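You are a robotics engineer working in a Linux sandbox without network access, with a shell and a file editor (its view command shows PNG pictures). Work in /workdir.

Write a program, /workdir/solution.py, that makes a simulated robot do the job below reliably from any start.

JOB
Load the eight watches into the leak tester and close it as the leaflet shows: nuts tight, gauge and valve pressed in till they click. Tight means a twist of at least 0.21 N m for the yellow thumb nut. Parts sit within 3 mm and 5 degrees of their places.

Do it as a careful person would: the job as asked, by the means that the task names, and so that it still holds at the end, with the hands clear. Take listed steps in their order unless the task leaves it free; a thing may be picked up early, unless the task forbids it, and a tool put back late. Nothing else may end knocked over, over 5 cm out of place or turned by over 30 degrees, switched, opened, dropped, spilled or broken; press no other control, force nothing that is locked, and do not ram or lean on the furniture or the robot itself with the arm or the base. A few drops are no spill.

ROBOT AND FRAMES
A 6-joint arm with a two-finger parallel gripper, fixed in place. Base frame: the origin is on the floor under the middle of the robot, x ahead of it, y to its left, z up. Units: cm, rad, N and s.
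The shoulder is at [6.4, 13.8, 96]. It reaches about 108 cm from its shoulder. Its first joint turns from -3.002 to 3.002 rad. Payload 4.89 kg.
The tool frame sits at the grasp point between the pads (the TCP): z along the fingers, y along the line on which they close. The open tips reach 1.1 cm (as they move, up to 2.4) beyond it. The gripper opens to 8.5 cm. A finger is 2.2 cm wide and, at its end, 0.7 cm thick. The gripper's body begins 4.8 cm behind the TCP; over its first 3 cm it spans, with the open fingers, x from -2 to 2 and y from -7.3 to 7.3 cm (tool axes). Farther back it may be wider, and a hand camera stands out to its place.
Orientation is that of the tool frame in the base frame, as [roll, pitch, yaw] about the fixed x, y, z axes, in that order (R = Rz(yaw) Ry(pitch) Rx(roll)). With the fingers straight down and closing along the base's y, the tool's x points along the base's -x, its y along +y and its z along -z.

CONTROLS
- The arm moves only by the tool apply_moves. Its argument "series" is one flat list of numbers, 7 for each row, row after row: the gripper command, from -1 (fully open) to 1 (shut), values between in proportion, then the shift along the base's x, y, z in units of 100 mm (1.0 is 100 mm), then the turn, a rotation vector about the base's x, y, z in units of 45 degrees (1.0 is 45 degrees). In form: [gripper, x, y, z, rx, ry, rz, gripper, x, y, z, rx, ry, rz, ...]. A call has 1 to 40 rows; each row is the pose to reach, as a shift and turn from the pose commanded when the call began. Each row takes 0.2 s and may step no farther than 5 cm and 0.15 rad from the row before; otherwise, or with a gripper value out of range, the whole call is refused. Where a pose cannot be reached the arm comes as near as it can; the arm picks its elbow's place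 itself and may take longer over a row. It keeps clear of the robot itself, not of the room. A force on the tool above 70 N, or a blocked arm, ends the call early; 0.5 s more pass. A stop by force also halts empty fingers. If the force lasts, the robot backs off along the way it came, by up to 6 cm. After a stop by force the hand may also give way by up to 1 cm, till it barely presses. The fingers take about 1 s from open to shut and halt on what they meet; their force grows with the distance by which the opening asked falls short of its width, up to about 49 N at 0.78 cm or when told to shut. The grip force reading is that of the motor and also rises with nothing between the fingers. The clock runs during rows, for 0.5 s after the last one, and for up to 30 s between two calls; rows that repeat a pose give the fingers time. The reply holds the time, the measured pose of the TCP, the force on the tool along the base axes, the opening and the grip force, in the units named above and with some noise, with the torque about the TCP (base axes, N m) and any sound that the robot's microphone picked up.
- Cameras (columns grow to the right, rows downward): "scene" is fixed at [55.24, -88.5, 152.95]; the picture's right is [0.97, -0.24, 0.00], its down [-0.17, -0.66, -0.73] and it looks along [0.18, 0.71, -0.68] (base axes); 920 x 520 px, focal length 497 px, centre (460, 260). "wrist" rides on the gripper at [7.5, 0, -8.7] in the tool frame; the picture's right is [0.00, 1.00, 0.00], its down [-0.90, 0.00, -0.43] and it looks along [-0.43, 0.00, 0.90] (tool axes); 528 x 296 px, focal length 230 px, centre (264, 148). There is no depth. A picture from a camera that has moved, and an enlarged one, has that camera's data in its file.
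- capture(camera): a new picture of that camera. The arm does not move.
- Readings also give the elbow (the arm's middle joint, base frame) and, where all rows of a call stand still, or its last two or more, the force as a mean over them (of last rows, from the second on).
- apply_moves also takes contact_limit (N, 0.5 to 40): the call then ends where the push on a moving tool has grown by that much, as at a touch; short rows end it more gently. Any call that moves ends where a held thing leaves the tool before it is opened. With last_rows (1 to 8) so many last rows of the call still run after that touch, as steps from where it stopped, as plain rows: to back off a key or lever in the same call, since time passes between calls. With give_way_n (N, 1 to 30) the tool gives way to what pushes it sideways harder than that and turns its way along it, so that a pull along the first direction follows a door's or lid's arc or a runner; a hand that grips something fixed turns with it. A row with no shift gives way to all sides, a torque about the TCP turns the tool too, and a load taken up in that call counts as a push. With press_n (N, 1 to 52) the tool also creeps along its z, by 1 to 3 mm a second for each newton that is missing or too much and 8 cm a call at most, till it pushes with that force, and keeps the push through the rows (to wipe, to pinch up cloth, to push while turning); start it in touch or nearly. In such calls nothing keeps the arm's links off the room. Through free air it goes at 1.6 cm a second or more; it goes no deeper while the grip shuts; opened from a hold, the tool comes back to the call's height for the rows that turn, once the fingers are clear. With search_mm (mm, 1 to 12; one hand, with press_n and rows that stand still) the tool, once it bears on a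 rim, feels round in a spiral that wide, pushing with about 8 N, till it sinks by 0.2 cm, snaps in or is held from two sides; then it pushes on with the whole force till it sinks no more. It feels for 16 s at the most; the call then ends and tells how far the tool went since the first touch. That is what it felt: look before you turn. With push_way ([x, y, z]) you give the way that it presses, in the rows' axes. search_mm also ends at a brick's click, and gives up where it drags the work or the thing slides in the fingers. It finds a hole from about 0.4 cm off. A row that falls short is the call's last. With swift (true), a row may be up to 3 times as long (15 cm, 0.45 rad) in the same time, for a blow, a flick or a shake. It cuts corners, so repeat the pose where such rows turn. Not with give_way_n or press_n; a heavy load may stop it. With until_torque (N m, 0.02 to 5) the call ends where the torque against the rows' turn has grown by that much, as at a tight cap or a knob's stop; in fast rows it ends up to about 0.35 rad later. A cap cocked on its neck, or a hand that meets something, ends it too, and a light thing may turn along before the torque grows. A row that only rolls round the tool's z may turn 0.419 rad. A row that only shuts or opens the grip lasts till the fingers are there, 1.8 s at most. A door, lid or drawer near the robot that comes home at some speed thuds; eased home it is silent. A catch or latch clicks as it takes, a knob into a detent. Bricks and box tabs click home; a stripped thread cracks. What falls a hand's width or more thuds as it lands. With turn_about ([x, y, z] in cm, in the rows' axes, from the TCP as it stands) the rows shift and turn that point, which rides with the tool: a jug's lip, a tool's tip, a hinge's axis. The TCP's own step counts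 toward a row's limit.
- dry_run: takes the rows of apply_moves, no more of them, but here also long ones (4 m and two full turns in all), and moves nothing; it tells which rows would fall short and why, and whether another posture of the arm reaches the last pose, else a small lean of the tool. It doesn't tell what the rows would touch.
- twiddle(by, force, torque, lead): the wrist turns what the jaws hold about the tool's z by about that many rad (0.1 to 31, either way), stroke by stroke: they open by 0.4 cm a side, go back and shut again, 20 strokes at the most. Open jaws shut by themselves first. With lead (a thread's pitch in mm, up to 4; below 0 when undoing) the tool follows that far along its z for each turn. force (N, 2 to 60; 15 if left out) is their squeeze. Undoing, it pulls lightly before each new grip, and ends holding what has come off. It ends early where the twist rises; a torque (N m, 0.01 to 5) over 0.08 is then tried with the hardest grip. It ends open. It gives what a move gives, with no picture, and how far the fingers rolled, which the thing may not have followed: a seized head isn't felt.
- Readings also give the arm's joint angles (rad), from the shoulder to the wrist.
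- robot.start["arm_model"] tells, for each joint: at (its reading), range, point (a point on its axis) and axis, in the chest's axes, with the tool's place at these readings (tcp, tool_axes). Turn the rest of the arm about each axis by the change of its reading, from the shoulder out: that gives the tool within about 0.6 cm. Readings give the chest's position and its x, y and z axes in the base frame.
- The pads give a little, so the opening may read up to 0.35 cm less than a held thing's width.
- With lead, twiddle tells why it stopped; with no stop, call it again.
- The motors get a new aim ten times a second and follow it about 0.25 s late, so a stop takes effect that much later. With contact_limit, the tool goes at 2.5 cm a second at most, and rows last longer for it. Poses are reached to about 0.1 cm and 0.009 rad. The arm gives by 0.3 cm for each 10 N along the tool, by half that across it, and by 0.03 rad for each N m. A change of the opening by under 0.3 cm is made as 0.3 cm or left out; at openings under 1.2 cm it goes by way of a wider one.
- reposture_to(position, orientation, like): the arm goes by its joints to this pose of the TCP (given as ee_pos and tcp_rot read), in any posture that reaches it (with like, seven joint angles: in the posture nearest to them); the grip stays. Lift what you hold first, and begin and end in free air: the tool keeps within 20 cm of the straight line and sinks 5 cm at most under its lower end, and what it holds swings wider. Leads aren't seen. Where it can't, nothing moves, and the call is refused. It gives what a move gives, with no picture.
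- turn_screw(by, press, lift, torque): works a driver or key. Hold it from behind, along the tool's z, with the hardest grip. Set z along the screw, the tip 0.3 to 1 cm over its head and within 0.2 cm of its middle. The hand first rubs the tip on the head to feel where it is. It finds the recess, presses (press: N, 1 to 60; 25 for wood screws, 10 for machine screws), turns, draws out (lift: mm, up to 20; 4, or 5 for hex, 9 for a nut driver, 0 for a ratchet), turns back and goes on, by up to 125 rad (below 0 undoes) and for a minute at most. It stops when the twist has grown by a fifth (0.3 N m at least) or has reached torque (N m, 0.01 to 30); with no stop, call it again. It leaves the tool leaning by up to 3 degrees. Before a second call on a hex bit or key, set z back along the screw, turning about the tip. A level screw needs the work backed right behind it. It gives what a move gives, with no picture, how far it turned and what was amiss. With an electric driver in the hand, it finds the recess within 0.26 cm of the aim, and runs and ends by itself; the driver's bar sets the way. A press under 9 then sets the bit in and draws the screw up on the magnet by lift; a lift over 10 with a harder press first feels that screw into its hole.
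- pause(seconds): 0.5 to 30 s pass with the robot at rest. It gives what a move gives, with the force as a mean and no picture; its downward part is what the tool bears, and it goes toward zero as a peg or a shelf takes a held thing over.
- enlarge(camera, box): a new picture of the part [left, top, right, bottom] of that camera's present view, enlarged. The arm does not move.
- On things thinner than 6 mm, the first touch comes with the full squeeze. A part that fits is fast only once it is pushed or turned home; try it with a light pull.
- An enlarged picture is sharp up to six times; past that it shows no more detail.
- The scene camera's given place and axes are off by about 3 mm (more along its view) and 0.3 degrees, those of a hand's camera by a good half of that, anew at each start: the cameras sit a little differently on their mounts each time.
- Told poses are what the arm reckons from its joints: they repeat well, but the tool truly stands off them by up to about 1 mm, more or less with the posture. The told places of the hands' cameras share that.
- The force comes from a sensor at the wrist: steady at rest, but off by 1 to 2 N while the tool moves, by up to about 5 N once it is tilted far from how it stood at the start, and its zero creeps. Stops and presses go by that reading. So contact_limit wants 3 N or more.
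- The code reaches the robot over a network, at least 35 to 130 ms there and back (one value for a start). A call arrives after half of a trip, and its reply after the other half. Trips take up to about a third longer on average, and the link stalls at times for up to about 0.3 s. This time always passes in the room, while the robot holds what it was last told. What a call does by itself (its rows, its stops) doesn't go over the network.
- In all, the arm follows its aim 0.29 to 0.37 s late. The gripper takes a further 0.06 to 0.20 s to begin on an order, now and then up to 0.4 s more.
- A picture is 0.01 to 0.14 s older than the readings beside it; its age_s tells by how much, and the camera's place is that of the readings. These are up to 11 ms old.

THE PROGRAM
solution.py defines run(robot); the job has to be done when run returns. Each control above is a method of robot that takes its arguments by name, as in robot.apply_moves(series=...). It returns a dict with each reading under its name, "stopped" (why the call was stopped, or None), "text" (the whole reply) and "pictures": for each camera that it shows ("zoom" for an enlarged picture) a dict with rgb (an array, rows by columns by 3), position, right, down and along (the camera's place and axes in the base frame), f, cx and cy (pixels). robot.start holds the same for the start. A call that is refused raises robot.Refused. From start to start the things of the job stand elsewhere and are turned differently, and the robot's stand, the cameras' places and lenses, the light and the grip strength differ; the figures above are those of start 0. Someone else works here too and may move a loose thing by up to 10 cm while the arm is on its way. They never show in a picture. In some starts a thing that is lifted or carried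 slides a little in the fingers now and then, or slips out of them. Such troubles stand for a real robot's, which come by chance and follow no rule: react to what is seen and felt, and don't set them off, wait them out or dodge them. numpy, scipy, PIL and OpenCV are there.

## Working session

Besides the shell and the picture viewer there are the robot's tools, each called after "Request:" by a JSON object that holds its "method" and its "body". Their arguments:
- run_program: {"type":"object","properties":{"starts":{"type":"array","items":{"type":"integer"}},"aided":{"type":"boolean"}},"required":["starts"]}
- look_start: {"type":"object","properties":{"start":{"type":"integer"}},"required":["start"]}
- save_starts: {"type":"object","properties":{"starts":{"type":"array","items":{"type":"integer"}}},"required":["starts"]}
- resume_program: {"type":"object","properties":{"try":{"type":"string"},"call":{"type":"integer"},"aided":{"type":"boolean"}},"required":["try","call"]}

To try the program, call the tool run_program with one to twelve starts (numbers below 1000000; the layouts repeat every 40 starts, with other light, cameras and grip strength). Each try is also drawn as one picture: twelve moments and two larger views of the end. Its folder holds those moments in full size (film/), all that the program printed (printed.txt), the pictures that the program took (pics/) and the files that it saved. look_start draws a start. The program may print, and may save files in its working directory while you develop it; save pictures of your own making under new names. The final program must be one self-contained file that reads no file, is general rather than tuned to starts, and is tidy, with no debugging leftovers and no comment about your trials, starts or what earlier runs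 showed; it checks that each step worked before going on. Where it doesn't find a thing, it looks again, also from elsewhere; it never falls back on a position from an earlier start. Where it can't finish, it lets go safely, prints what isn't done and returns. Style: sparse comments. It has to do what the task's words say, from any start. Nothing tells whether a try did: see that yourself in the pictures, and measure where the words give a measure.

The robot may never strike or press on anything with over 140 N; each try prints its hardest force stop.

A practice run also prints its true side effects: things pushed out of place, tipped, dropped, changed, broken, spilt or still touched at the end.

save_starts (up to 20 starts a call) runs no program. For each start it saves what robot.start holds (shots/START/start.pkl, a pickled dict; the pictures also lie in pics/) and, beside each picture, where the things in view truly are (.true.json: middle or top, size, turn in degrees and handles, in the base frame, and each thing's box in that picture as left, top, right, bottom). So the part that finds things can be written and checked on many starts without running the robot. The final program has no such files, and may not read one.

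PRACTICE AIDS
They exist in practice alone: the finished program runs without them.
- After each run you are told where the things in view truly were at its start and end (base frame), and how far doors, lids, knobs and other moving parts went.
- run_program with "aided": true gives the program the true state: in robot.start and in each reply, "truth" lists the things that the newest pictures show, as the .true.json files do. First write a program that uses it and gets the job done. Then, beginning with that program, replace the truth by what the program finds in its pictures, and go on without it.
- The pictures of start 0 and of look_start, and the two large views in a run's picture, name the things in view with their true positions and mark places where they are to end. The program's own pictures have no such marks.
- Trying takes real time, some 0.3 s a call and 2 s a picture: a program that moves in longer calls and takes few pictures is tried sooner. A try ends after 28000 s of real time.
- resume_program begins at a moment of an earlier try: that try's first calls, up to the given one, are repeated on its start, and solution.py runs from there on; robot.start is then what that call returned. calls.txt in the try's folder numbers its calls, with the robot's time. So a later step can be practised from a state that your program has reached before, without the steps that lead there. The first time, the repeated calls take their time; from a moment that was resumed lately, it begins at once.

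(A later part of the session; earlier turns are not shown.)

View /workdir/tmp/b.png

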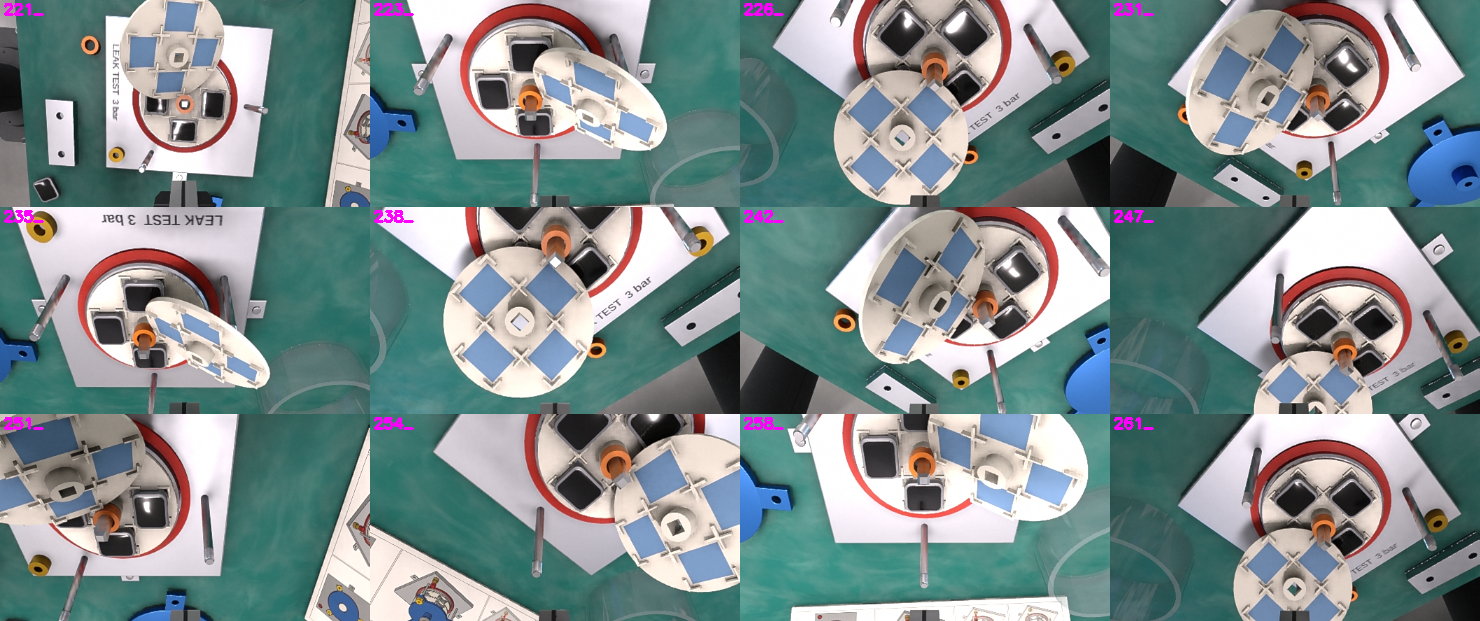

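Request:
{"method": "run_program", "body": {"starts": [20,22,23]}}

```text
start 20: the program ran to its end; ended at 1689 s after 624 calls; force stops 0; side effects: none; picture: runs/046_start20/film.png
truly, at the start (base frame, cm): red sealing ring middle [94.6, 17.8, 75.5], turned 21.0 degrees; clear pressure barrel middle [90.9, -4.4, 77.5], turned 133.0 degrees; blue pressure lid middle [89.7, -46.8, 75.7], turned -72.0 degrees; carousel disc middle [69.0, 19.0, 74.8], turned 159.0 degrees; orange spacer middle [65.6, -14.2, 74.6], turned -4.0 degrees; sealed grey watch middle [65.8, -19.6, 74.5], turned -85.0 degrees; sealed grey watch middle [59.3, -44.9, 74.5], turned -116.0 degrees; sealed grey watch middle [79.3, -74.0, 74.5], turned -18.0 degrees; sealed grey watch middle [66.9, -66.8, 74.5], turned 157.0 degrees; carousel disc middle [68.5, -0.2, 74.8], turned -25.0 degrees; orange spacer middle [59.4, -20.4, 74.6], turned 100.0 degrees; sealed grey watch middle [68.5, -38.9, 74.5], turned -122.0 degrees; sealed grey watch middle [73.1, -45.2, 74.5], turned -179.0 degrees; sealed grey watch middle [67.6, -30.0, 74.5], turned 1.0 degrees; sealed grey watch middle [65.2, -56.3, 74.5], turned -103.0 degrees; yellow thumb nut middle [60.6, -67.8, 74.9], turned 73.0 degrees
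truly, at the end (base frame, cm): red sealing ring middle [81.0, -23.5, 75.8], turned -17.0 degrees; clear pressure barrel middle [81.0, -23.5, 79.6], turned 121.0 degrees; blue pressure lid middle [82.6, -23.6, 84.3], turned -90.0 degrees; carousel disc middle [81.0, -23.5, 77.6], turned 180.0 degrees; sealed grey watch middle [77.1, -23.5, 80.5], turned 178.0 degrees; carousel disc middle [81.0, -23.5, 80.4], turned -2.0 degrees; sealed grey watch middle [77.1, -23.6, 77.7], turned 180.0 degrees; yellow thumb nut middle [76.4, -31.5, 84.8], turned 35.0 degrees; yellow thumb nut middle [76.4, -15.5, 84.8], turned 164.0 degrees; yellow thumb nut middle [90.2, -23.5, 84.8], turned -26.0 degrees; pressure gauge middle [81.0, -23.6, 86.9], turned 148.0 degrees; red relief valve middle [71.2, -32.0, 77.9], turned 90.0 degrees; fitting holder middle [62.5, -29.5, 74.9], turned -90.0 degrees; leaflet middle [115.0, -20.0, 87.3], turned -87.0 degrees

start 22: the program ran to its end; ended at 1753 s after 612 calls; force stops 0; side effects: none; picture: runs/046_start22/film.png
truly, at the start (base frame, cm): red sealing ring middle [93.9, 29.0, 75.5], turned 16.0 degrees; clear pressure barrel middle [94.0, 4.8, 77.5], turned -2.0 degrees; blue pressure lid middle [90.0, -47.8, 75.7], turned -89.0 degrees; carousel disc middle [73.3, 35.3, 74.8], turned 166.0 degrees; orange spacer middle [60.3, 0.5, 74.6], turned -100.0 degrees; sealed grey watch middle [64.2, -33.7, 74.5], turned 123.0 degrees; sealed grey watch middle [64.3, -57.8, 74.5], turned -101.0 degrees; sealed grey watch middle [62.9, -45.0, 74.5], turned 21.0 degrees; sealed grey watch middle [74.5, -56.5, 74.5], turned -155.0 degrees; carousel disc middle [73.7, 8.1, 74.8], turned 128.0 degrees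; orange spacer middle [61.5, 17.7, 74.6], turned 68.0 degrees; sealed grey watch middle [58.5, -55.6, 74.5], turned -164.0 degrees; sealed grey watch middle [95.4, -27.3, 74.5], turned -72.0 degrees; sealed grey watch middle [69.7, -40.0, 74.5], turned -99.0 degrees; sealed grey watch middle [69.5, -45.2, 74.5], turned -89.0 degrees; yellow thumb nut middle [75.9, -44.0, 74.9], turned 23.0 degrees
truly, at the end (base frame, cm): red sealing ring middle [81.0, -13.4, 75.8], turned -28.0 degrees; clear pressure barrel middle [81.0, -13.5, 79.6], turned -5.0 degrees; blue pressure lid middle [82.6, -13.5, 84.3], turned -90.0 degrees; carousel disc middle [81.1, -13.5, 77.6], turned -180.0 degrees; carousel disc middle [81.0, -13.5, 80.4], turned 90.0 degrees; yellow thumb nut middle [76.4, -5.5, 84.8], turned 58.0 degrees; yellow thumb nut middle [90.2, -13.5, 84.8], turned -7.0 degrees; yellow thumb nut middle [76.4, -21.5, 84.8], turned -104.0 degrees; pressure gauge middle [81.0, -13.4, 86.9], turned 65.0 degrees; red relief valve middle [71.2, -22.0, 77.9], turned -117.0 degrees; fitting holder middle [62.5, -19.5, 74.9], turned -90.0 degrees; leaflet middle [114.0, -9.3, 87.3], turned -91.0 degrees

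start 23: the program ran to its end; ended at 1482 s after 533 calls; force stops 0; side effects: none; picture: runs/046_start23/film.png
truly, at the start (base frame, cm): red sealing ring middle [78.4, 43.2, 75.5], turned -17.0 degrees; clear pressure barrel middle [78.1, 23.0, 77.5], turned 176.0 degrees; blue pressure lid middle [72.2, -24.8, 75.7], turned -126.0 degrees; carousel disc middle [51.9, 46.4, 74.8], turned -4.0 degrees; orange spacer middle [52.0, 8.5, 74.6], turned 167.0 degrees; sealed grey watch middle [44.4, -14.1, 74.5], turned -155.0 degrees; sealed grey watch middle [51.5, -28.3, 74.5], turned 28.0 degrees; sealed grey watch middle [46.7, -50.9, 74.5], turned 103.0 degrees; sealed grey watch middle [52.9, -49.8, 74.5], turned 14.0 degrees; carousel disc middle [57.9, 23.1, 74.8], turned 91.0 degrees; orange spacer middle [45.7, 7.9, 74.6], turned -81.0 degrees; sealed grey watch middle [51.8, -13.9, 74.5], turned 52.0 degrees; sealed grey watch middle [47.6, -21.6, 74.5], turned -101.0 degrees; sealed grey watch middle [61.3, -54.4, 74.5], turned -122.0 degrees; sealed grey watch middle [54.4, -36.4, 74.5], turned -93.0 degrees; yellow thumb nut middle [45.1, -29.6, 74.9], turned 69.0 degrees
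truly, at the end (base frame, cm): red sealing ring middle [66.0, 1.6, 75.8], turned -50.0 degrees; clear pressure barrel middle [66.0, 1.5, 79.6], turned 166.0 degrees; blue pressure lid middle [67.6, 1.5, 84.3], turned -90.0 degrees; carousel disc middle [66.0, 1.5, 77.6], turned 0.0 degrees; carousel disc middle [66.0, 1.5, 80.4], turned 89.0 degrees; sealed grey watch middle [66.0, 5.4, 77.7], turned 90.0 degrees; yellow thumb nut middle [61.4, 9.5, 84.8], turned 117.0 degrees; yellow thumb nut middle [75.2, 1.5, 84.8], turned 105.0 degrees; yellow thumb nut middle [61.4, -6.5, 84.8], turned 9.0 degrees; pressure gauge middle [66.0, 1.5, 86.9], turned 174.0 degrees; red relief valve middle [56.2, -7.0, 77.9], turned 47.0 degrees; fitting holder middle [47.5, -4.5, 74.9], turned -90.0 degrees; leaflet middle [99.5, 2.4, 87.3], turned -87.0 degrees
```

```bash
cd /workdir && wc -l src/*.py && ls runs | tail -20
```

```text
run 035 (129 resume): OK after follow_disc limited to vacant pockets; next: batch on seen layouts, then final on 20-39
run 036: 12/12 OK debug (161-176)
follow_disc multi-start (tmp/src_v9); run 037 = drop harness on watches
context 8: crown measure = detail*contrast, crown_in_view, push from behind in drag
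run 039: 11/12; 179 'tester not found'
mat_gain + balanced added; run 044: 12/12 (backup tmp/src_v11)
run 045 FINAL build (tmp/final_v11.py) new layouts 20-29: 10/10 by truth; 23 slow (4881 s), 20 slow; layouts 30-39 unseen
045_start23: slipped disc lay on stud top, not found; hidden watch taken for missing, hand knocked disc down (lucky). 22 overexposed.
    93 src/0_head.py
   340 src/1_shapes.py
   438 src/2_vision.py
   138 src/3_arm.py
   233 src/4_bench.py
   265 src/5_plan.py
   227 src/6_hand.py
   149 src/7_scout.py
   453 src/8_job.py
    97 src/9_debug.py
  2433 total
044_start283
044_start288
044_start294
044_start299
044_start335
044_start366
044_start375
045_start20
045_start21
045_start22
045_start23
045_start24
045_start25
045_start26
045_start27
045_start28
045_start29
046_start20
046_start22
046_start23
```

```bash
cd /workdir && cat src/7_scout.py
```

```text
class Scout:
    def __init__(self, hand):
        self.hand, self.arm, self.bench = hand, hand.arm, None
        self.reference, self.upset = None, False

    def find_tester(self):
        hand, picture = self.hand, self.hand.robot.start["pictures"]["scene"]
        scene = View(picture, gain=mat_gain(picture))
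        mat = largest(mat_cells(scene))
        centre = np.median(CELLS[mat], axis=0) if mat.sum() > 500 else np.append(1.5 * self.arm.pose[:2, 3], BENCH)
        ahead = bearing(centre - self.arm.hip)
        for inward, aside in ((12, 0), (4, 25), (4, -25), (22, 0), (12, 50), (12, -50)):
            point = centre - inward * heading(ahead) + aside * heading(ahead + PI / 2)
            self.arm.move(hand.facing(point, 52, bearing(point - self.arm.hip), 0.1))
            hand.gain = mat_gain(hand.robot.capture(camera="wrist")["pictures"]["wrist"])
            view = hand.look()
            likely = seeds(view, "base", BENCH, view.uncovered([]))
            fits = [match(view, "base", place, BENCH, 2.0) for place, _ in likely]
            best = max((fit for fit in fits if fit.seen > 200), key=lambda fit: fit.support, default=None)
            log("base", best)  #DBG
            if best and best.support > 0.6:
                plate = carry(best.pose, heading(np.arange(24) * PI / 12) * 8 + UP * PLATE_TOP)
                grey = np.median(view.sample(view.rgb, view.project(plate)), axis=0) / hand.gain
                log("gain", hand.gain, grey.mean() / grey, grey)  #DBG
                hand.gain = grey.mean() / grey
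                self.bench = hand.bench = Bench(best.pose)
                self.bench.add_mat(scene)
                return
        raise Trouble("the tester was not found")

    def survey(self):
        hand, bench, yaw = self.hand, self.bench, yaw_of(self.bench.base)
        for ahead in (14, 24):
            if bench.leaflet_foot is None:
                hand.face(carry(bench.base, (ahead, 0, 0)), 56, yaw, 0.15)
                view = hand.look()
                bench.add_mat(view)
                bench.find_leaflet(view)
        views = []
        for turn, lean in ((-1.5, 0.0), (-0.8, 0.5), (0.0, 0.0), (0.8, 0.5), (1.5, 0.0), (2.4, -0.45)):
            hand.face(carry(bench.base, UP * 2), 27, yaw + turn, lean)
            views.append(hand.look())
        hand.mount, bench.base = calibrate(views, bench.base)
        bench.z = bench.base[2, 3]
        keep("calib", views, "base", bench.base)  #DBG
        spots = carry(bench.base, [(-13, 36, 0), (8, 36, 0), (8, -3, 0), (-13, -3, 0), (-13, -43, 0), (8, -43, 0)])
        hand.level = np.median([self.look_at(spot, 48, yaw).level for spot in spots])
        log("map", show(bench.base), hand.level, *["\n   %s r%.2f" % (fit, fit.rank) for fit in sorted(bench.loose, key=lambda f: f.kind)])  #DBG
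        self.record()

    def look_at(self, point, distance, yaw):
        self.hand.face(point, distance, yaw, 0.05)
        view = self.hand.look(point, 0.32 * distance)
        self.bench.add_mat(view)
        self.bench.update(view)
        keep("scout", [view], "base", self.bench.base)  #DBG
        return view

    def top_view(self):
        middle = carry(self.bench.base, UP * 4)
        self.hand.face(middle, 38, yaw_of(self.bench.base) - 1.5, -0.2)
        return self.hand.look(middle, 14.5)

    def record(self):
        self.reference = self.top_view()

    def check_tester(self, kind, turn):
        bench, view = self.bench, self.top_view()
        steps = np.arange(-15.0, 15.0, 0.12)
        places = np.dstack(np.meshgrid(steps, steps, [3.0], indexing="ij")) + bench.base[:3, 3]
        free = np.minimum(*(v.sample(v.uncovered(bench.known), v.project(places)) for v in (view, self.reference)))
        spots = blobs(changed(view, self.reference, places) & (free > 0.5), places, 0.8, 30.0)
        spots = [spot for spot in spots if bench.on_tester(spot, 2.0)]
        log("changes", np.round(spots, 1).tolist())  #DBG
        keep("top", [view, self.reference], kind, bench.base)  #DBG
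        self.upset |= bool(spots)
        if spots and kind in LARGE and kind in bench.last_seen:
            self.inspect_from_above(kind, bench.last_seen[kind], turn)
        for spot in spots[:3]:
            if bench.lacking(kind) > 0:
                self.inspect(kind, bench.landings(kind, view.eye, spot), turn)

    def measure(self, kind, middles, turn=0.0, hints=()):
        """How a part lies that has its middle near one of some points, or None."""
        bench, shape = self.bench, SHAPES[kind]
        point = middles[0] + UP * min(2.0, (middles[-1][2] - middles[0][2]) / 2)
        views = self.hand.views_around(point, shape.radius + 3.2, yaw_of(bench.base) + turn)
        if len(views) < 2:
            return None
        others = [(other, T) for other, T in bench.tester + bench.known
                  if apart(T, frame(point)) < SHAPES[other].radius + 12]
        twins = [shape.middle(T) for other, T in others if other == kind]

        def possible(fit):
            sunk = bench.z - carry(fit.pose, shape.hull)[:, 2].min()
            new = all(np.linalg.norm(fit.middle - twin) > 0.8 for twin in twins)
            return new and sunk < (0.6 if kind in LARGE else 0.35)

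        fits = [polish(views, kind, T, others, 0.3) for T in hints]
        fits = list(filter(possible, fits + [other for fit in fits for other in lookalikes(views, fit, others)]))
        for middle in middles:
            if not any(fit.merit > 0.8 for fit in fits):
                fits += filter(possible, locate(views, kind, middle, others))
        best = max(fits, key=lambda fit: fit.evidence, default=Fit(kind, np.eye(4)))
        log("INSPECT", np.round(middles[0], 1), len(middles), best, truth_near(self.hand.robot, kind, point))  #DBG
        keep("inspect", views, kind, best.pose, middles, others)  #DBG
        good = best.support > (0.55 if kind == "watch" else 0.45) and best.colour > 0.55
        return best if good and best.seen > (150 if kind in LARGE else 40) else None

    def inspect(self, kind, middles, turn=0.0, hints=()):
        fit = self.measure(kind, middles, turn, hints)
        if fit:
            self.bench.enter(fit)

    def inspect_from_above(self, kind, place, turn):
        self.inspect(kind, self.bench.landings(kind, place + UP * 40, place), turn)

    def search(self, kind):
        """Looks on the tester, where a part was last seen, and all over the mat, till all of its kind are known."""
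        bench = self.bench
        last = bench.last_seen.get(kind, bench.base[:3, 3]) * [1, 1, 0] + UP * bench.z
        log("SEARCH", kind, bench.lacking(kind))  #DBG
        for turn, shift in ((0.0, 0.0), (1.5, 9.0), (-1.5, 4.0)):
            raster = [(x + shift, y + 2 * shift, 0) for x in range(-36, 37, 18) for y in range(-96, 97, 24)]
            spots = [p for p in carry(bench.base, raster) if bench.inland(p) > -2 and not bench.behind_leaflet(p)
                     and np.linalg.norm((p - self.arm.hip)[:2]) < 112]
            tried = []
            self.check_tester(kind, turn)
            for spot in [last] + sorted(spots, key=lambda p: np.linalg.norm(p - last)):
                if bench.lacking(kind) <= 0:
                    return
                view = self.look_at(spot, 36, yaw_of(bench.base) + turn)
                for place in sorted(bench.oddities(view, kind), key=lambda p: np.linalg.norm(p - last)):
                    if bench.lacking(kind) > 0 and all(np.linalg.norm(place - p) > 2.5 for p in tried):
                        tried.append(place)
                        self.inspect(kind, bench.landings(kind, view.eye, place), turn)
                if spot is last and (kind in LARGE or bench.on_tester(last)) and bench.lacking(kind) > 0:
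                    self.inspect_from_above(kind, last, turn)

    def finds_more(self, kind):
        lacking = self.bench.lacking(kind)
        if lacking > 0:
            self.search(kind)
        return self.bench.lacking(kind) < lacking

    def check_seat(self, place):
        for kind in self.bench.last_seen:
            if kind in SMALL and self.bench.lacking(kind) > 0:
                self.inspect_from_above(kind, place, 0.8)
```

```bash
cd /workdir && cat src/8_job.py
```

```text
LID_SEAT, THREAD_START, NUT_SEAT = 8.6, 10.66, 9.9
PITCH, TIGHT = 1.25, 0.32
# The turns that a disc's play on the post allows.
PLAY = np.linspace(-0.15, 0.15, 7)
# The push that the pads can pass on without sliding.
GRIP_PUSH = 28.0
# The height at which a part has arrived when it touches, if not nearly none.
ARRIVED = {"ring": 1.25, "valve": 0.8, "gauge": 0.6, "lid": 0.17, "watch": 0.32}


class Seat:
    """A kind of part, the poses in which it may end, and the height at which it meets its guide."""

    def __init__(self, kind, goals, entry):
        self.kind, self.goals, self.entry = kind, goals, entry

    def vacant(self, bench):
        taken = [T[:3, 3] for kind, T in bench.fitted if kind == self.kind]
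        return [goal for goal in self.goals if all(np.linalg.norm(goal[:3, 3] - p) > 1.5 for p in taken)]

    def goal_of(self, T):
        """The goal in which a part with a pose sits, or None."""
        shape, nut = SHAPES[self.kind], self.kind == "nut"
        tilt, high = (0.07, 0.14) if self.kind == "watch" else (min(0.25 / shape.radius + 0.01, 0.1), 0.3)
        for goal in self.goals:
            off = inverse(goal) @ T
            square = shape.period is None or nut or abs(wrap(yaw_of(off), shape.period)) < 0.1
            down = tilt_of(off) < tilt and (-1.1 if nut else -0.4) < off[2, 3] < high
            if square and down and np.linalg.norm(off[:2, 3]) < 0.3:
                return goal
        return None


class Job:
    def __init__(self, robot):
        self.robot, self.hand = robot, Hand(robot)
        self.arm, self.scout = self.hand.arm, Scout(self.hand)
        self.bench, self.planner, self.pockets = None, None, None
        self.done, self.doubted, self.drags = [], [], 0

    def begin(self):
        if self.bench: return  #DBG
        self.scout.find_tester()
        self.bench, self.planner = self.scout.bench, Planner(self.arm, self.scout.bench)
        self.scout.survey()

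    def choose(self, kind, goals):
        bench, planner = self.bench, self.planner
        while True:
            parts = bench.fallen or bench.all_of(kind)
            straight = filter(None, (planner.direct(part, goals) for part in parts if part.kind == kind))
            straight = sorted(straight, key=lambda plan: plan.cost - 2 * plan.part.rank)
            aside = (planner.indirect(part, goals if part.kind == kind else None) for part in parts)
            making_room = (planner.indirect(other, None) for part in parts for other in bench.neighbours(part))
            hides_watches = bench.fallen and self.pockets and kind in LARGE
            plan = next(filter(None, chain(aside if hides_watches else [], straight, aside, making_room)), None)
            if plan:
                return plan
            if any(part.barred for part in parts):
                for part in parts:
                    part.barred = []
            elif not self.scout.finds_more(kind) and not any(map(self.drag, parts)):
                raise Trouble("no %s could be found or reached" % kind)

    def drag(self, part):
        """Moves a small part that no grip can take out of its corner, with the shut fingers behind it or on it."""
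        bench, shape = self.bench, SHAPES[part.kind]
        if part.kind in LARGE or part not in bench.sure or self.drags >= 8:
            return False
        heights, points = carry(part.pose, shape.cloud)[:, 2], bench.obstacles(part.middle, bench.things(part))
        beside = points[(points[:, 2] > heights.min() + 0.4) & (points[:, 2] < heights.max()), :2] - part.middle[:2]

        def hindrance(stroke):
            gaps = np.linalg.norm(beside - np.linspace(stroke[:2] / 4, stroke[:2], 4)[:, None], axis=2)
            return np.maximum(shape.radius + 0.3 - gaps, 0).sum() + 0.01 * stroke @ unit(part.middle - self.arm.hip)

        strokes = [s for s in 4.0 * heading(np.arange(16) * PI / 8) if bench.inland(part.middle + s) > 4.0]
        top, foot = (np.append(part.middle[:2], z) for z in (heights.max() - 0.9, heights.min() + 0.35))
        on_top = [pinch(top, k * PI / 6, lean, 0.0) for lean in LEANS for k in range(12)]
        bench.forget(part)
        for stroke in sorted(strokes, key=hindrance)[self.drags % 3:]:
            log("DRAG", part, stroke)  #DBG
            behind = [pinch(foot - unit(stroke) * (shape.radius + 1.5), bearing(stroke) + k * PI / 2, lean, 0.0)
                      for lean in LEANS[:3] for k in (1, 3, 0, 2)]
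            if self.hand.push_at(behind, 0.25, 8.0, 1.3 * stroke) or self.hand.push_at(on_top, 0.3, 8.0, stroke):
                self.drags += 1
                self.scout.search(part.kind)
                return True
        bench.loose.append(part)
        return False

    def reach_for(self, plan):
        """Brings the open fingers just over a part and measures it; False if things are not as planned."""
        hand, arm, bench, part, grip = self.hand, self.arm, self.bench, plan.part, plan.grip
        planned = part.pose
        hand.travel(arm.within(hand.raised(grip.before(part, 3.5))))
        arm.open(grip.width + 2 * plan.gap)
        view = hand.look()
        keep("wide", [view], part.kind, part.pose)  #DBG
        bench.add_mat(view)
        bench.update(view)
        if part in bench.loose and (part.rank < 1.0 or part.kind in LYING) and not part.inspected:
            if not bench.examine(part, [hand.look(part.middle, SHAPES[part.kind].radius + 2.5)], True):
                return self.doubt(part, grip)
        if part not in bench.loose or displacement(part.kind, planned, part.pose) > 1.0:
            log("not as planned", part, part in bench.loose)  #DBG
            return False
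        points, pick = bench.obstacles(part.middle, bench.things(part)), part.pose @ grip.tool
        cramped = room(pick, grip.width, plan.gap, points, bench.z - 0.1) < 0.1
        if cramped or hand.go(grip.before(part, 3.5), contact_limit=6.0):
            log("BARRED on the way")  #DBG
            part.barred.append(grip)
            return False
        if not bench.examine(part, hand.views_of(part.kind, part.pose)):
            return self.doubt(part, grip)
        return displacement(part.kind, planned, part.pose) < 1.5

    def doubt(self, part, grip):
        """Looks afresh for a part that is not as the map had it; if that recurs, from other sides."""
        log("DOUBT", part)  #DBG
        bench, kind = self.bench, part.kind
        times = len(overlapping(kind, part.middle, self.doubted))
        self.doubted.append(part)
        self.hand.withdraw()
        if times % 2 == 0:
            self.scout.look_at(part.middle, 36, bearing(part.middle - self.arm.hip))
        if bench.lacking(kind) > 0 and not overlapping(kind, part.middle, bench.sure):
            self.scout.inspect(kind, [part.middle], 0.4 * times, [part.pose])
        for again in overlapping(kind, part.middle, bench.all_of(kind)) if times > 1 else []:
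            again.barred = part.barred + [grip]
        return False

    def take(self, plan):
        hand, arm, bench, part, grip = self.hand, self.arm, self.bench, plan.part, plan.grip
        if not self.reach_for(plan):
            return False
        pick = part.pose @ grip.tool
        hand.go(grip.before(part, 3.0), rest=0)
        blocked = hand.go(pick, pace=0.5, contact_limit=5.0)
        if blocked and arm.pose[2, 3] < pick[2, 3] + 0.25:
            blocked = hand.go(above(arm.aim, 0.12))
        if blocked or not hand.close_on(part, grip, plan.final):
            log("BARRED", blocked, arm.pose[2, 3] - pick[2, 3], arm.width)  #DBG
            arm.open(grip.width + 2 * plan.gap)
            hand.go(grip.before(part, 3.0))
            part.barred.append(grip)
            return False
        on_stand = part.kind == "ring" and part.pose[2, 3] > bench.z + 0.6 and not bench.on_tester(part.middle, 6.0)
        if on_stand and not bench.fixed:
            bench.fixed.append(("stand", frame([*part.pose[:2, 3], bench.z])))
        return True

    def lay_down(self, goal=None):
        """Sets the load on a free spot of the mat, else back where it lay; returns its pose there."""
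        hand, bench, kind = self.hand, self.bench, self.hand.held.kind
        for _ in range(5):
            if goal is None:
                poses = (self.planner.free_poses(Fit(*hand.load[0]), hand.held.grip, tilt)
                         for tilt in RESTS.get(kind, (0.0,)))
                goal = next(chain.from_iterable(poses), hand.held.origin)
            if goal is None:
                break
            hand.travel(self.arm.within(hand.raised(hand.holding_at(goal))))
            bench.update(hand.look(), hand.load)
            hand.has_slid()
            part = Fit(kind, goal, rank=1.2)
            if goal is hand.held.origin or self.planner.clear_for(part, hand.held.grip):
                hand.travel(hand.holding_at(goal, 2.5))
                if hand.lower(goal, 2.0, 4.0) < 0.7:
                    hand.let_go(0.5)
                    hand.withdraw()
                    bench.last_seen[kind] = part.middle
                    if tilt_of(goal) < 0.1:
                        bench.loose.append(part)
                    return goal
                bench.fixed.append(("block", frame([*goal[:2, 3], bench.z])))
            goal = None
        raise Trouble("there was no room to set the %s down" % kind)

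    def fill(self, seat):
        """Fits parts till a seat is full, starting afresh whenever something goes amiss."""
        hand, bench, lost, tries = self.hand, self.bench, None, Counter()
        while seat.vacant(bench):
            tries[len(bench.fitted)] += 1
            if tries[len(bench.fitted)] > 24:
                raise Trouble("the %s could not be fitted" % seat.kind)
            try:
                if hand.held:
                    self.lay_down()
                if lost:
                    self.scout.search(lost)
                    lost = None
                if self.pockets and self.pockets.vacant(bench):
                    self.follow_disc(self.scout.upset or tries[len(bench.fitted)] > 1)
                if self.scout.upset and not bench.fallen:
                    self.restore_watches()
                if self.accept_fallen(seat) or not seat.vacant(bench):
                    continue
                plan = self.choose(seat.kind, seat.vacant(bench))
                log("\nplan", plan.part, "final" if plan.final else "RELAY", "tool", show(plan.part.pose @ plan.grip.tool), "cost %.2f" % plan.cost, plan.gap, "goal", show(plan.goal))  #DBG
                if not self.take(plan):
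                    continue
                if not plan.final:
                    lost = plan.part.kind if tilt_of(self.lay_down(plan.goal)) > 0.1 else None
                    continue
                goal = self.insert(seat)
                if goal is not None and not self.confirm(seat, goal):
                    lost = seat.kind
            except Slipped:
                lost, T = hand.load[0]
                log("SLIPPED", lost, show(T), self.arm.state["time"], self.arm.width, self.arm.state["grasp_force"], extra(self.arm.state))  #DBG
                hand.held, bench.last_seen[lost] = None, SHAPES[lost].middle(T)
                print(f"A {lost} slipped out of the fingers.")
            except Setback:
                log("SETBACK")  #DBG
                continue

    def follow_disc(self, afresh):
        """A knock can turn the uppermost disc on its post, and the pockets with it."""
        bench, views = self.bench, [self.scout.top_view() if afresh else self.scout.reference]
        k = max(k for k, (kind, _) in enumerate(bench.fitted) if kind == "disc")
        was, others = bench.fitted[k][1], bench.tester[:1] + bench.fitted[k + 1:] + bench.known
        fits = [settle(views, "disc", was @ frame(yaw=turn), others, 0.2) for turn in PLAY]
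        fit, same = max(fits, key=lambda fit: fit.support), judge(views, "disc", was, others)
        move = about(was[:3, 3], UP * yaw_of(inverse(was) @ fit.pose))
        log("disc now", afresh, fit, "same %.2f" % same.support, show(inverse(was) @ fit.pose))  #DBG
        if fit.support > max(0.5, same.support + 0.05) and fit.seen > 100 and abs(yaw_of(move)) > 0.02:
            bench.fitted[k:] = [(kind, move @ T if kind in ("disc", "watch") else T) for kind, T in bench.fitted[k:]]
            self.pockets.goals = [move @ T for T in self.pockets.goals]

    def restore_watches(self):
        """Looks at each uncovered watch after a fall, and puts back any that was knocked out of its pocket."""
        bench, missing = self.bench, False
        for thing in [thing for thing in bench.fitted if thing[0] == "watch"] if self.pockets else []:
            if self.pockets.goal_of(thing[1]) is not None:
                play = [about(bench.base[:3, 3], UP * turn) @ thing[1] for turn in PLAY]
                self.hand.face(thing[1][:3, 3], 20, yaw_of(bench.base) - 1.5)
                bench.fitted = [other for other in bench.fitted if other is not thing]
                missing |= not self.confirm(Seat("watch", play, 0.5), thing[1])
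        if missing:
            self.scout.search("watch")
        self.scout.upset = False
        self.scout.record()
        if self.pockets:
            self.fill(self.pockets)

    def accept_fallen(self, seat):
        """Leaves a part that needs no more than to lie in its seat where it has fallen into it."""
        for part in self.bench.all_of(seat.kind) if seat.kind in LARGE + ("spacer",) else []:
            goal = seat.goal_of(part.pose)
            if goal is not None:
                self.bench.loose.remove(part)
                self.confirm(seat, goal)
                return True
        return False

    def insert(self, seat):
        """Brings the load into its seat and lets go; returns its pose there, or None if it did not go in."""
        hand, kind = self.hand, seat.kind
        for attempt in range(5):
            goal = self.planner.best_goal(kind, hand.held.grip, seat.vacant(self.bench), self.bench.things())[1]
            if goal is None:
                return None
            aimed = self.planner.leaned(goal, hand.held.grip)
            hover = max(seat.entry + 0.8, 2.2)
            hand.travel(hand.holding_at(aimed, hover))
            if hand.has_slid():
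                continue
            arrived = ARRIVED.get(kind, 0.25)
            left = hand.lower(aimed, seat.entry + 0.4)
            if arrived < left < seat.entry + 0.3 and (attempt or kind == "lid"):
                hand.press(10.0, search_mm=3.0)
                left = hand.height_over(aimed)
                log("FELT", left, show(inverse(aimed) @ hand.load[0][1]))  #DBG
            if left <= arrived:
                self.fasten(kind, aimed)
                if hand.held:
                    hand.let_go()
                hand.withdraw(goal[2, 3] + SHAPES[kind].height + 1.0)
                return goal
            log("STUCK", kind, left)  #DBG
            hand.go(hand.holding_at(aimed, hover), pace=1.0)
        self.lay_down()
        self.scout.check_seat(goal[:3, 3])
        return None

    def fasten(self, kind, goal):
        hand = self.hand
        if kind == "barrel":
            for _ in range(5):
                if apart(hand.load[0][1], goal) > 0.045:
                    hand.lower(goal, 0.4)
        if kind == "nut":
            hand.held = None
            self.turn_nut(33.0, 0.07, 3)
        if kind in ("valve", "gauge"):
            self.arm.heard = ""
            hand.press(GRIP_PUSH, 15)

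    def turn_nut(self, angle, torque, stops=1):
        """Screws the nut between the fingers down; tells whether that ended at the torque."""
        if FAST: self.arm.open(3.9); return True  #DBG
        reached = False
        while angle > 0.5 and stops:
            state = self.robot.twiddle(by=min(angle, 17.0), force=15.0, torque=torque, lead=PITCH)
            log("twiddle", state["ee_pos"], state["fingers rolled"], state["stopped"], extra(state))  #DBG
            self.arm.state = state
            self.arm.aim = self.arm.pose
            reached = "twist" in (state["stopped"] or "")
            angle -= max(abs(state["fingers rolled"]), 2.0)
            stops -= bool(state["stopped"])
        self.arm.open(3.9)
        return reached

    def bed_ring(self, ring, goal):
        """Presses the ring down on the side where it hangs on the boss."""
        sides = product(bearing(-ring[:3, 2]) + np.array([0.0, 0.25, -0.25, 0.5, -0.5]), (PI / 2, -PI / 2))
        poses = [pinch(goal[:3, 3] + heading(a) * 8.1 + UP * 0.3, a + turn, 0.0, 0.0) for a, turn in sides]
        self.hand.push_at(poses, 0.12)

    def push_home(self, fit, goal):
        """Presses on the top of a valve or gauge that stands in its port till it clicks; returns its new fit."""
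        kind, top = fit.kind, goal[:3, 3] + UP * (SHAPES[fit.kind].height - 0.4)
        for force in (42.0, 52.0, 52.0):
            if not self.arm.latched and fit.merit > 0.5 and apart(fit.pose, goal) < 0.4:
                poses = [pinch(top, k * PI / 6, lean, 0.0) for lean in LEANS[:3] for k in range(12)]
                self.hand.push_at(sorted(poses, key=lambda T: self.planner.roll_cost(T) - tilt_of(T)), 0.6, force)
                fit = placed(self.hand.views_of(kind, goal), kind, goal, self.bench.tester)
                log("PUSHED", force, self.arm.heard, fit, show(inverse(goal) @ fit.pose))  #DBG
        return fit

    def confirm(self, seat, goal):
        """Checks in pictures that a part sits in its place, else maps it as loose; False if it is not to be seen."""
        hand, bench, kind = self.hand, self.bench, seat.kind
        seated = shifted(goal, UP * (NUT_SEAT + 0.1 - THREAD_START)) if kind == "nut" else goal
        if FAST: seated = goal  #DBG
        views = hand.views_of(kind, seated)
        fit = placed(views, kind, seated, bench.tester)
        log("placed", fit, show(inverse(seated) @ fit.pose))  #DBG
        keep("placed", views, kind, seated)  #DBG
        if kind == "ring" and seat.goal_of(fit.pose) is None and apart(fit.pose, goal) < 0.4:
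            self.bed_ring(fit.pose, goal)
        if kind in ("valve", "gauge"):
            fit = self.push_home(fit, goal)
        if fit.merit < 0.5 or seat.goal_of(fit.pose) is None:
            bench.last_seen[kind] = SHAPES[kind].middle(seated)
            fit = self.scout.measure(kind, [bench.last_seen[kind]], hints=[seated, fit.pose])
            if fit is None:
                return False
            if seat.goal_of(fit.pose) is None:
                bench.enter(fit)
                return True
        if kind in ("valve", "gauge") and not self.arm.latched:
            raise Trouble("the %s did not click" % kind)
        if kind == "disc":
            seated = goal @ frame(yaw=wrap(yaw_of(fit.pose) - yaw_of(goal), PI / 2))
            seated = settle(views, kind, seated, bench.tester, 0.1).pose
        bench.fitted.append((kind, shifted(seated, UP * (fit.pose[2, 3] - seated[2, 3])) if kind == "nut" else seated))
        if kind in ("disc", "lid"):
            self.pockets = None
        if not self.scout.upset:
            self.scout.record()
        return True

    def around(self, z, count, spot=(0, 0)):
        return [self.bench.base @ frame((spot[0], spot[1], z), yaw=k * 2 * PI / count) for k in range(count)]

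    def fit_part(self, kind, z, top, count=24, spot=(0, 0)):
        self.fill(Seat(kind, self.around(z, count, spot), top - z))

    def load_watches(self):
        disc = [T for kind, T in self.bench.fitted if kind == "disc"][-1]
        goals = [disc @ frame(heading(a) * POCKET + UP * DISC_PLATE, yaw=a) for a in np.arange(4) * PI / 2]
        self.pockets = Seat("watch", goals, 0.5)
        self.fill(self.pockets)

    def fit_nuts(self):
        """Runs all nuts down before any is tightened, so that the lid stays level."""
        for stud in STUDS:
            self.fit_part("nut", THREAD_START, STUD_TOP, 14, stud)
        for _ in range(2):
            for k in sorted(range(-3, 0), key=lambda k: -self.bench.fitted[k][1][2, 3]):
                self.tighten(k)
        self.scout.record()

    def tighten(self, index):
        """Turns a fitted nut till the twist is reached, and sees that it then bears on the lid."""
        hand, bench, grip = self.hand, self.bench, grips("nut", np.eye(4), True)[0]
        for _ in range(3):
            nut = bench.fitted[index][1]
            goals = [nut @ frame(yaw=a) for a in np.arange(14) * PI / 7]
            goal = self.planner.best_goal("nut", grip, goals, [("base", bench.base)])[1]
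            if goal is None:
                break
            pick = self.planner.leaned(goal, grip) @ grip.tool
            self.arm.open(4.2)
            hand.travel(shifted(pick, UP * 2.8))
            if FAST: return  #DBG
            hand.go(pick, pace=0.5, contact_limit=5.0)
            tight = self.turn_nut(34.0, TIGHT)
            hand.withdraw()
            seated = shifted(nut, UP * (bench.z + NUT_SEAT - nut[2, 3]))
            fit = placed(hand.views_of("nut", seated), "nut", seated, bench.tester[:-3])
            log("tightened", tight, fit, show(inverse(seated) @ fit.pose))  #DBG
            bench.fitted[index] = "nut", shifted(nut, UP * (fit.pose[2, 3] - nut[2, 3]))
            if tight and fit.merit > 0.5 and fit.pose[2, 3] < seated[2, 3] + 0.3:
                return
        raise Trouble("a nut did not get tight")

    def steps(self):
        return [("ring", lambda: self.fit_part("ring", PLATE_TOP, BOSS_TOP + 0.2)),
                ("lower disc", lambda: self.fit_part("disc", BOSS_TOP, POST_TOP, 4)),
                ("lower watches", self.load_watches),
                ("lower spacer", lambda: self.fit_part("spacer", 4.4, POST_TOP)),
                ("upper disc", lambda: self.fit_part("disc", 5.6, POST_TOP, 4)),
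                ("upper watches", self.load_watches),
                ("upper spacer", lambda: self.fit_part("spacer", 7.2, POST_TOP)),
                ("barrel", lambda: self.fit_part("barrel", 2.1, STUD_TOP)),
                ("lid", lambda: self.fit_part("lid", LID_SEAT, STUD_TOP - 0.4, 3)),
                ("nuts", self.fit_nuts),
                ("valve", lambda: self.fit_part("valve", PORT[2] - 1.0, PORT[2], 24, PORT)),
                ("gauge", lambda: self.fit_part("gauge", LID_SEAT + 2.5, LID_SEAT + 3.5))]

    def finish(self):
        hand, arm = self.hand, self.arm
        if hand.held:
            with suppress(Exception):
                self.lay_down()
        if hand.held and not arm.empty:
            arm.move(shifted(arm.aim, UP * (self.bench.z - arm.aim[2, 3])), pace=0.5, contact_limit=4.0)
        hand.held = None
        arm.open(arm.width + 0.8)
        if self.bench:
            hand.withdraw()


def run(robot):
    robot = Counted(robot)  #DBG
    job = Job(robot)
    job = resumed(robot) or job  #DBG
    try:
        job.begin()
        for name, step in job.steps():
            if name in job.done: continue  #DBG
            checkpoint(job, name)  #DBG
            step()
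            job.done.append(name)
    except Exception as trouble:
        import traceback; log(traceback.format_exc())  #DBG
        left = ", ".join(name for name, _ in job.steps() if name not in job.done)
        print(f"Stopped: {trouble}. Not done: {left}.")
    with suppress(Trouble, robot.Refused):
        job.finish()
```

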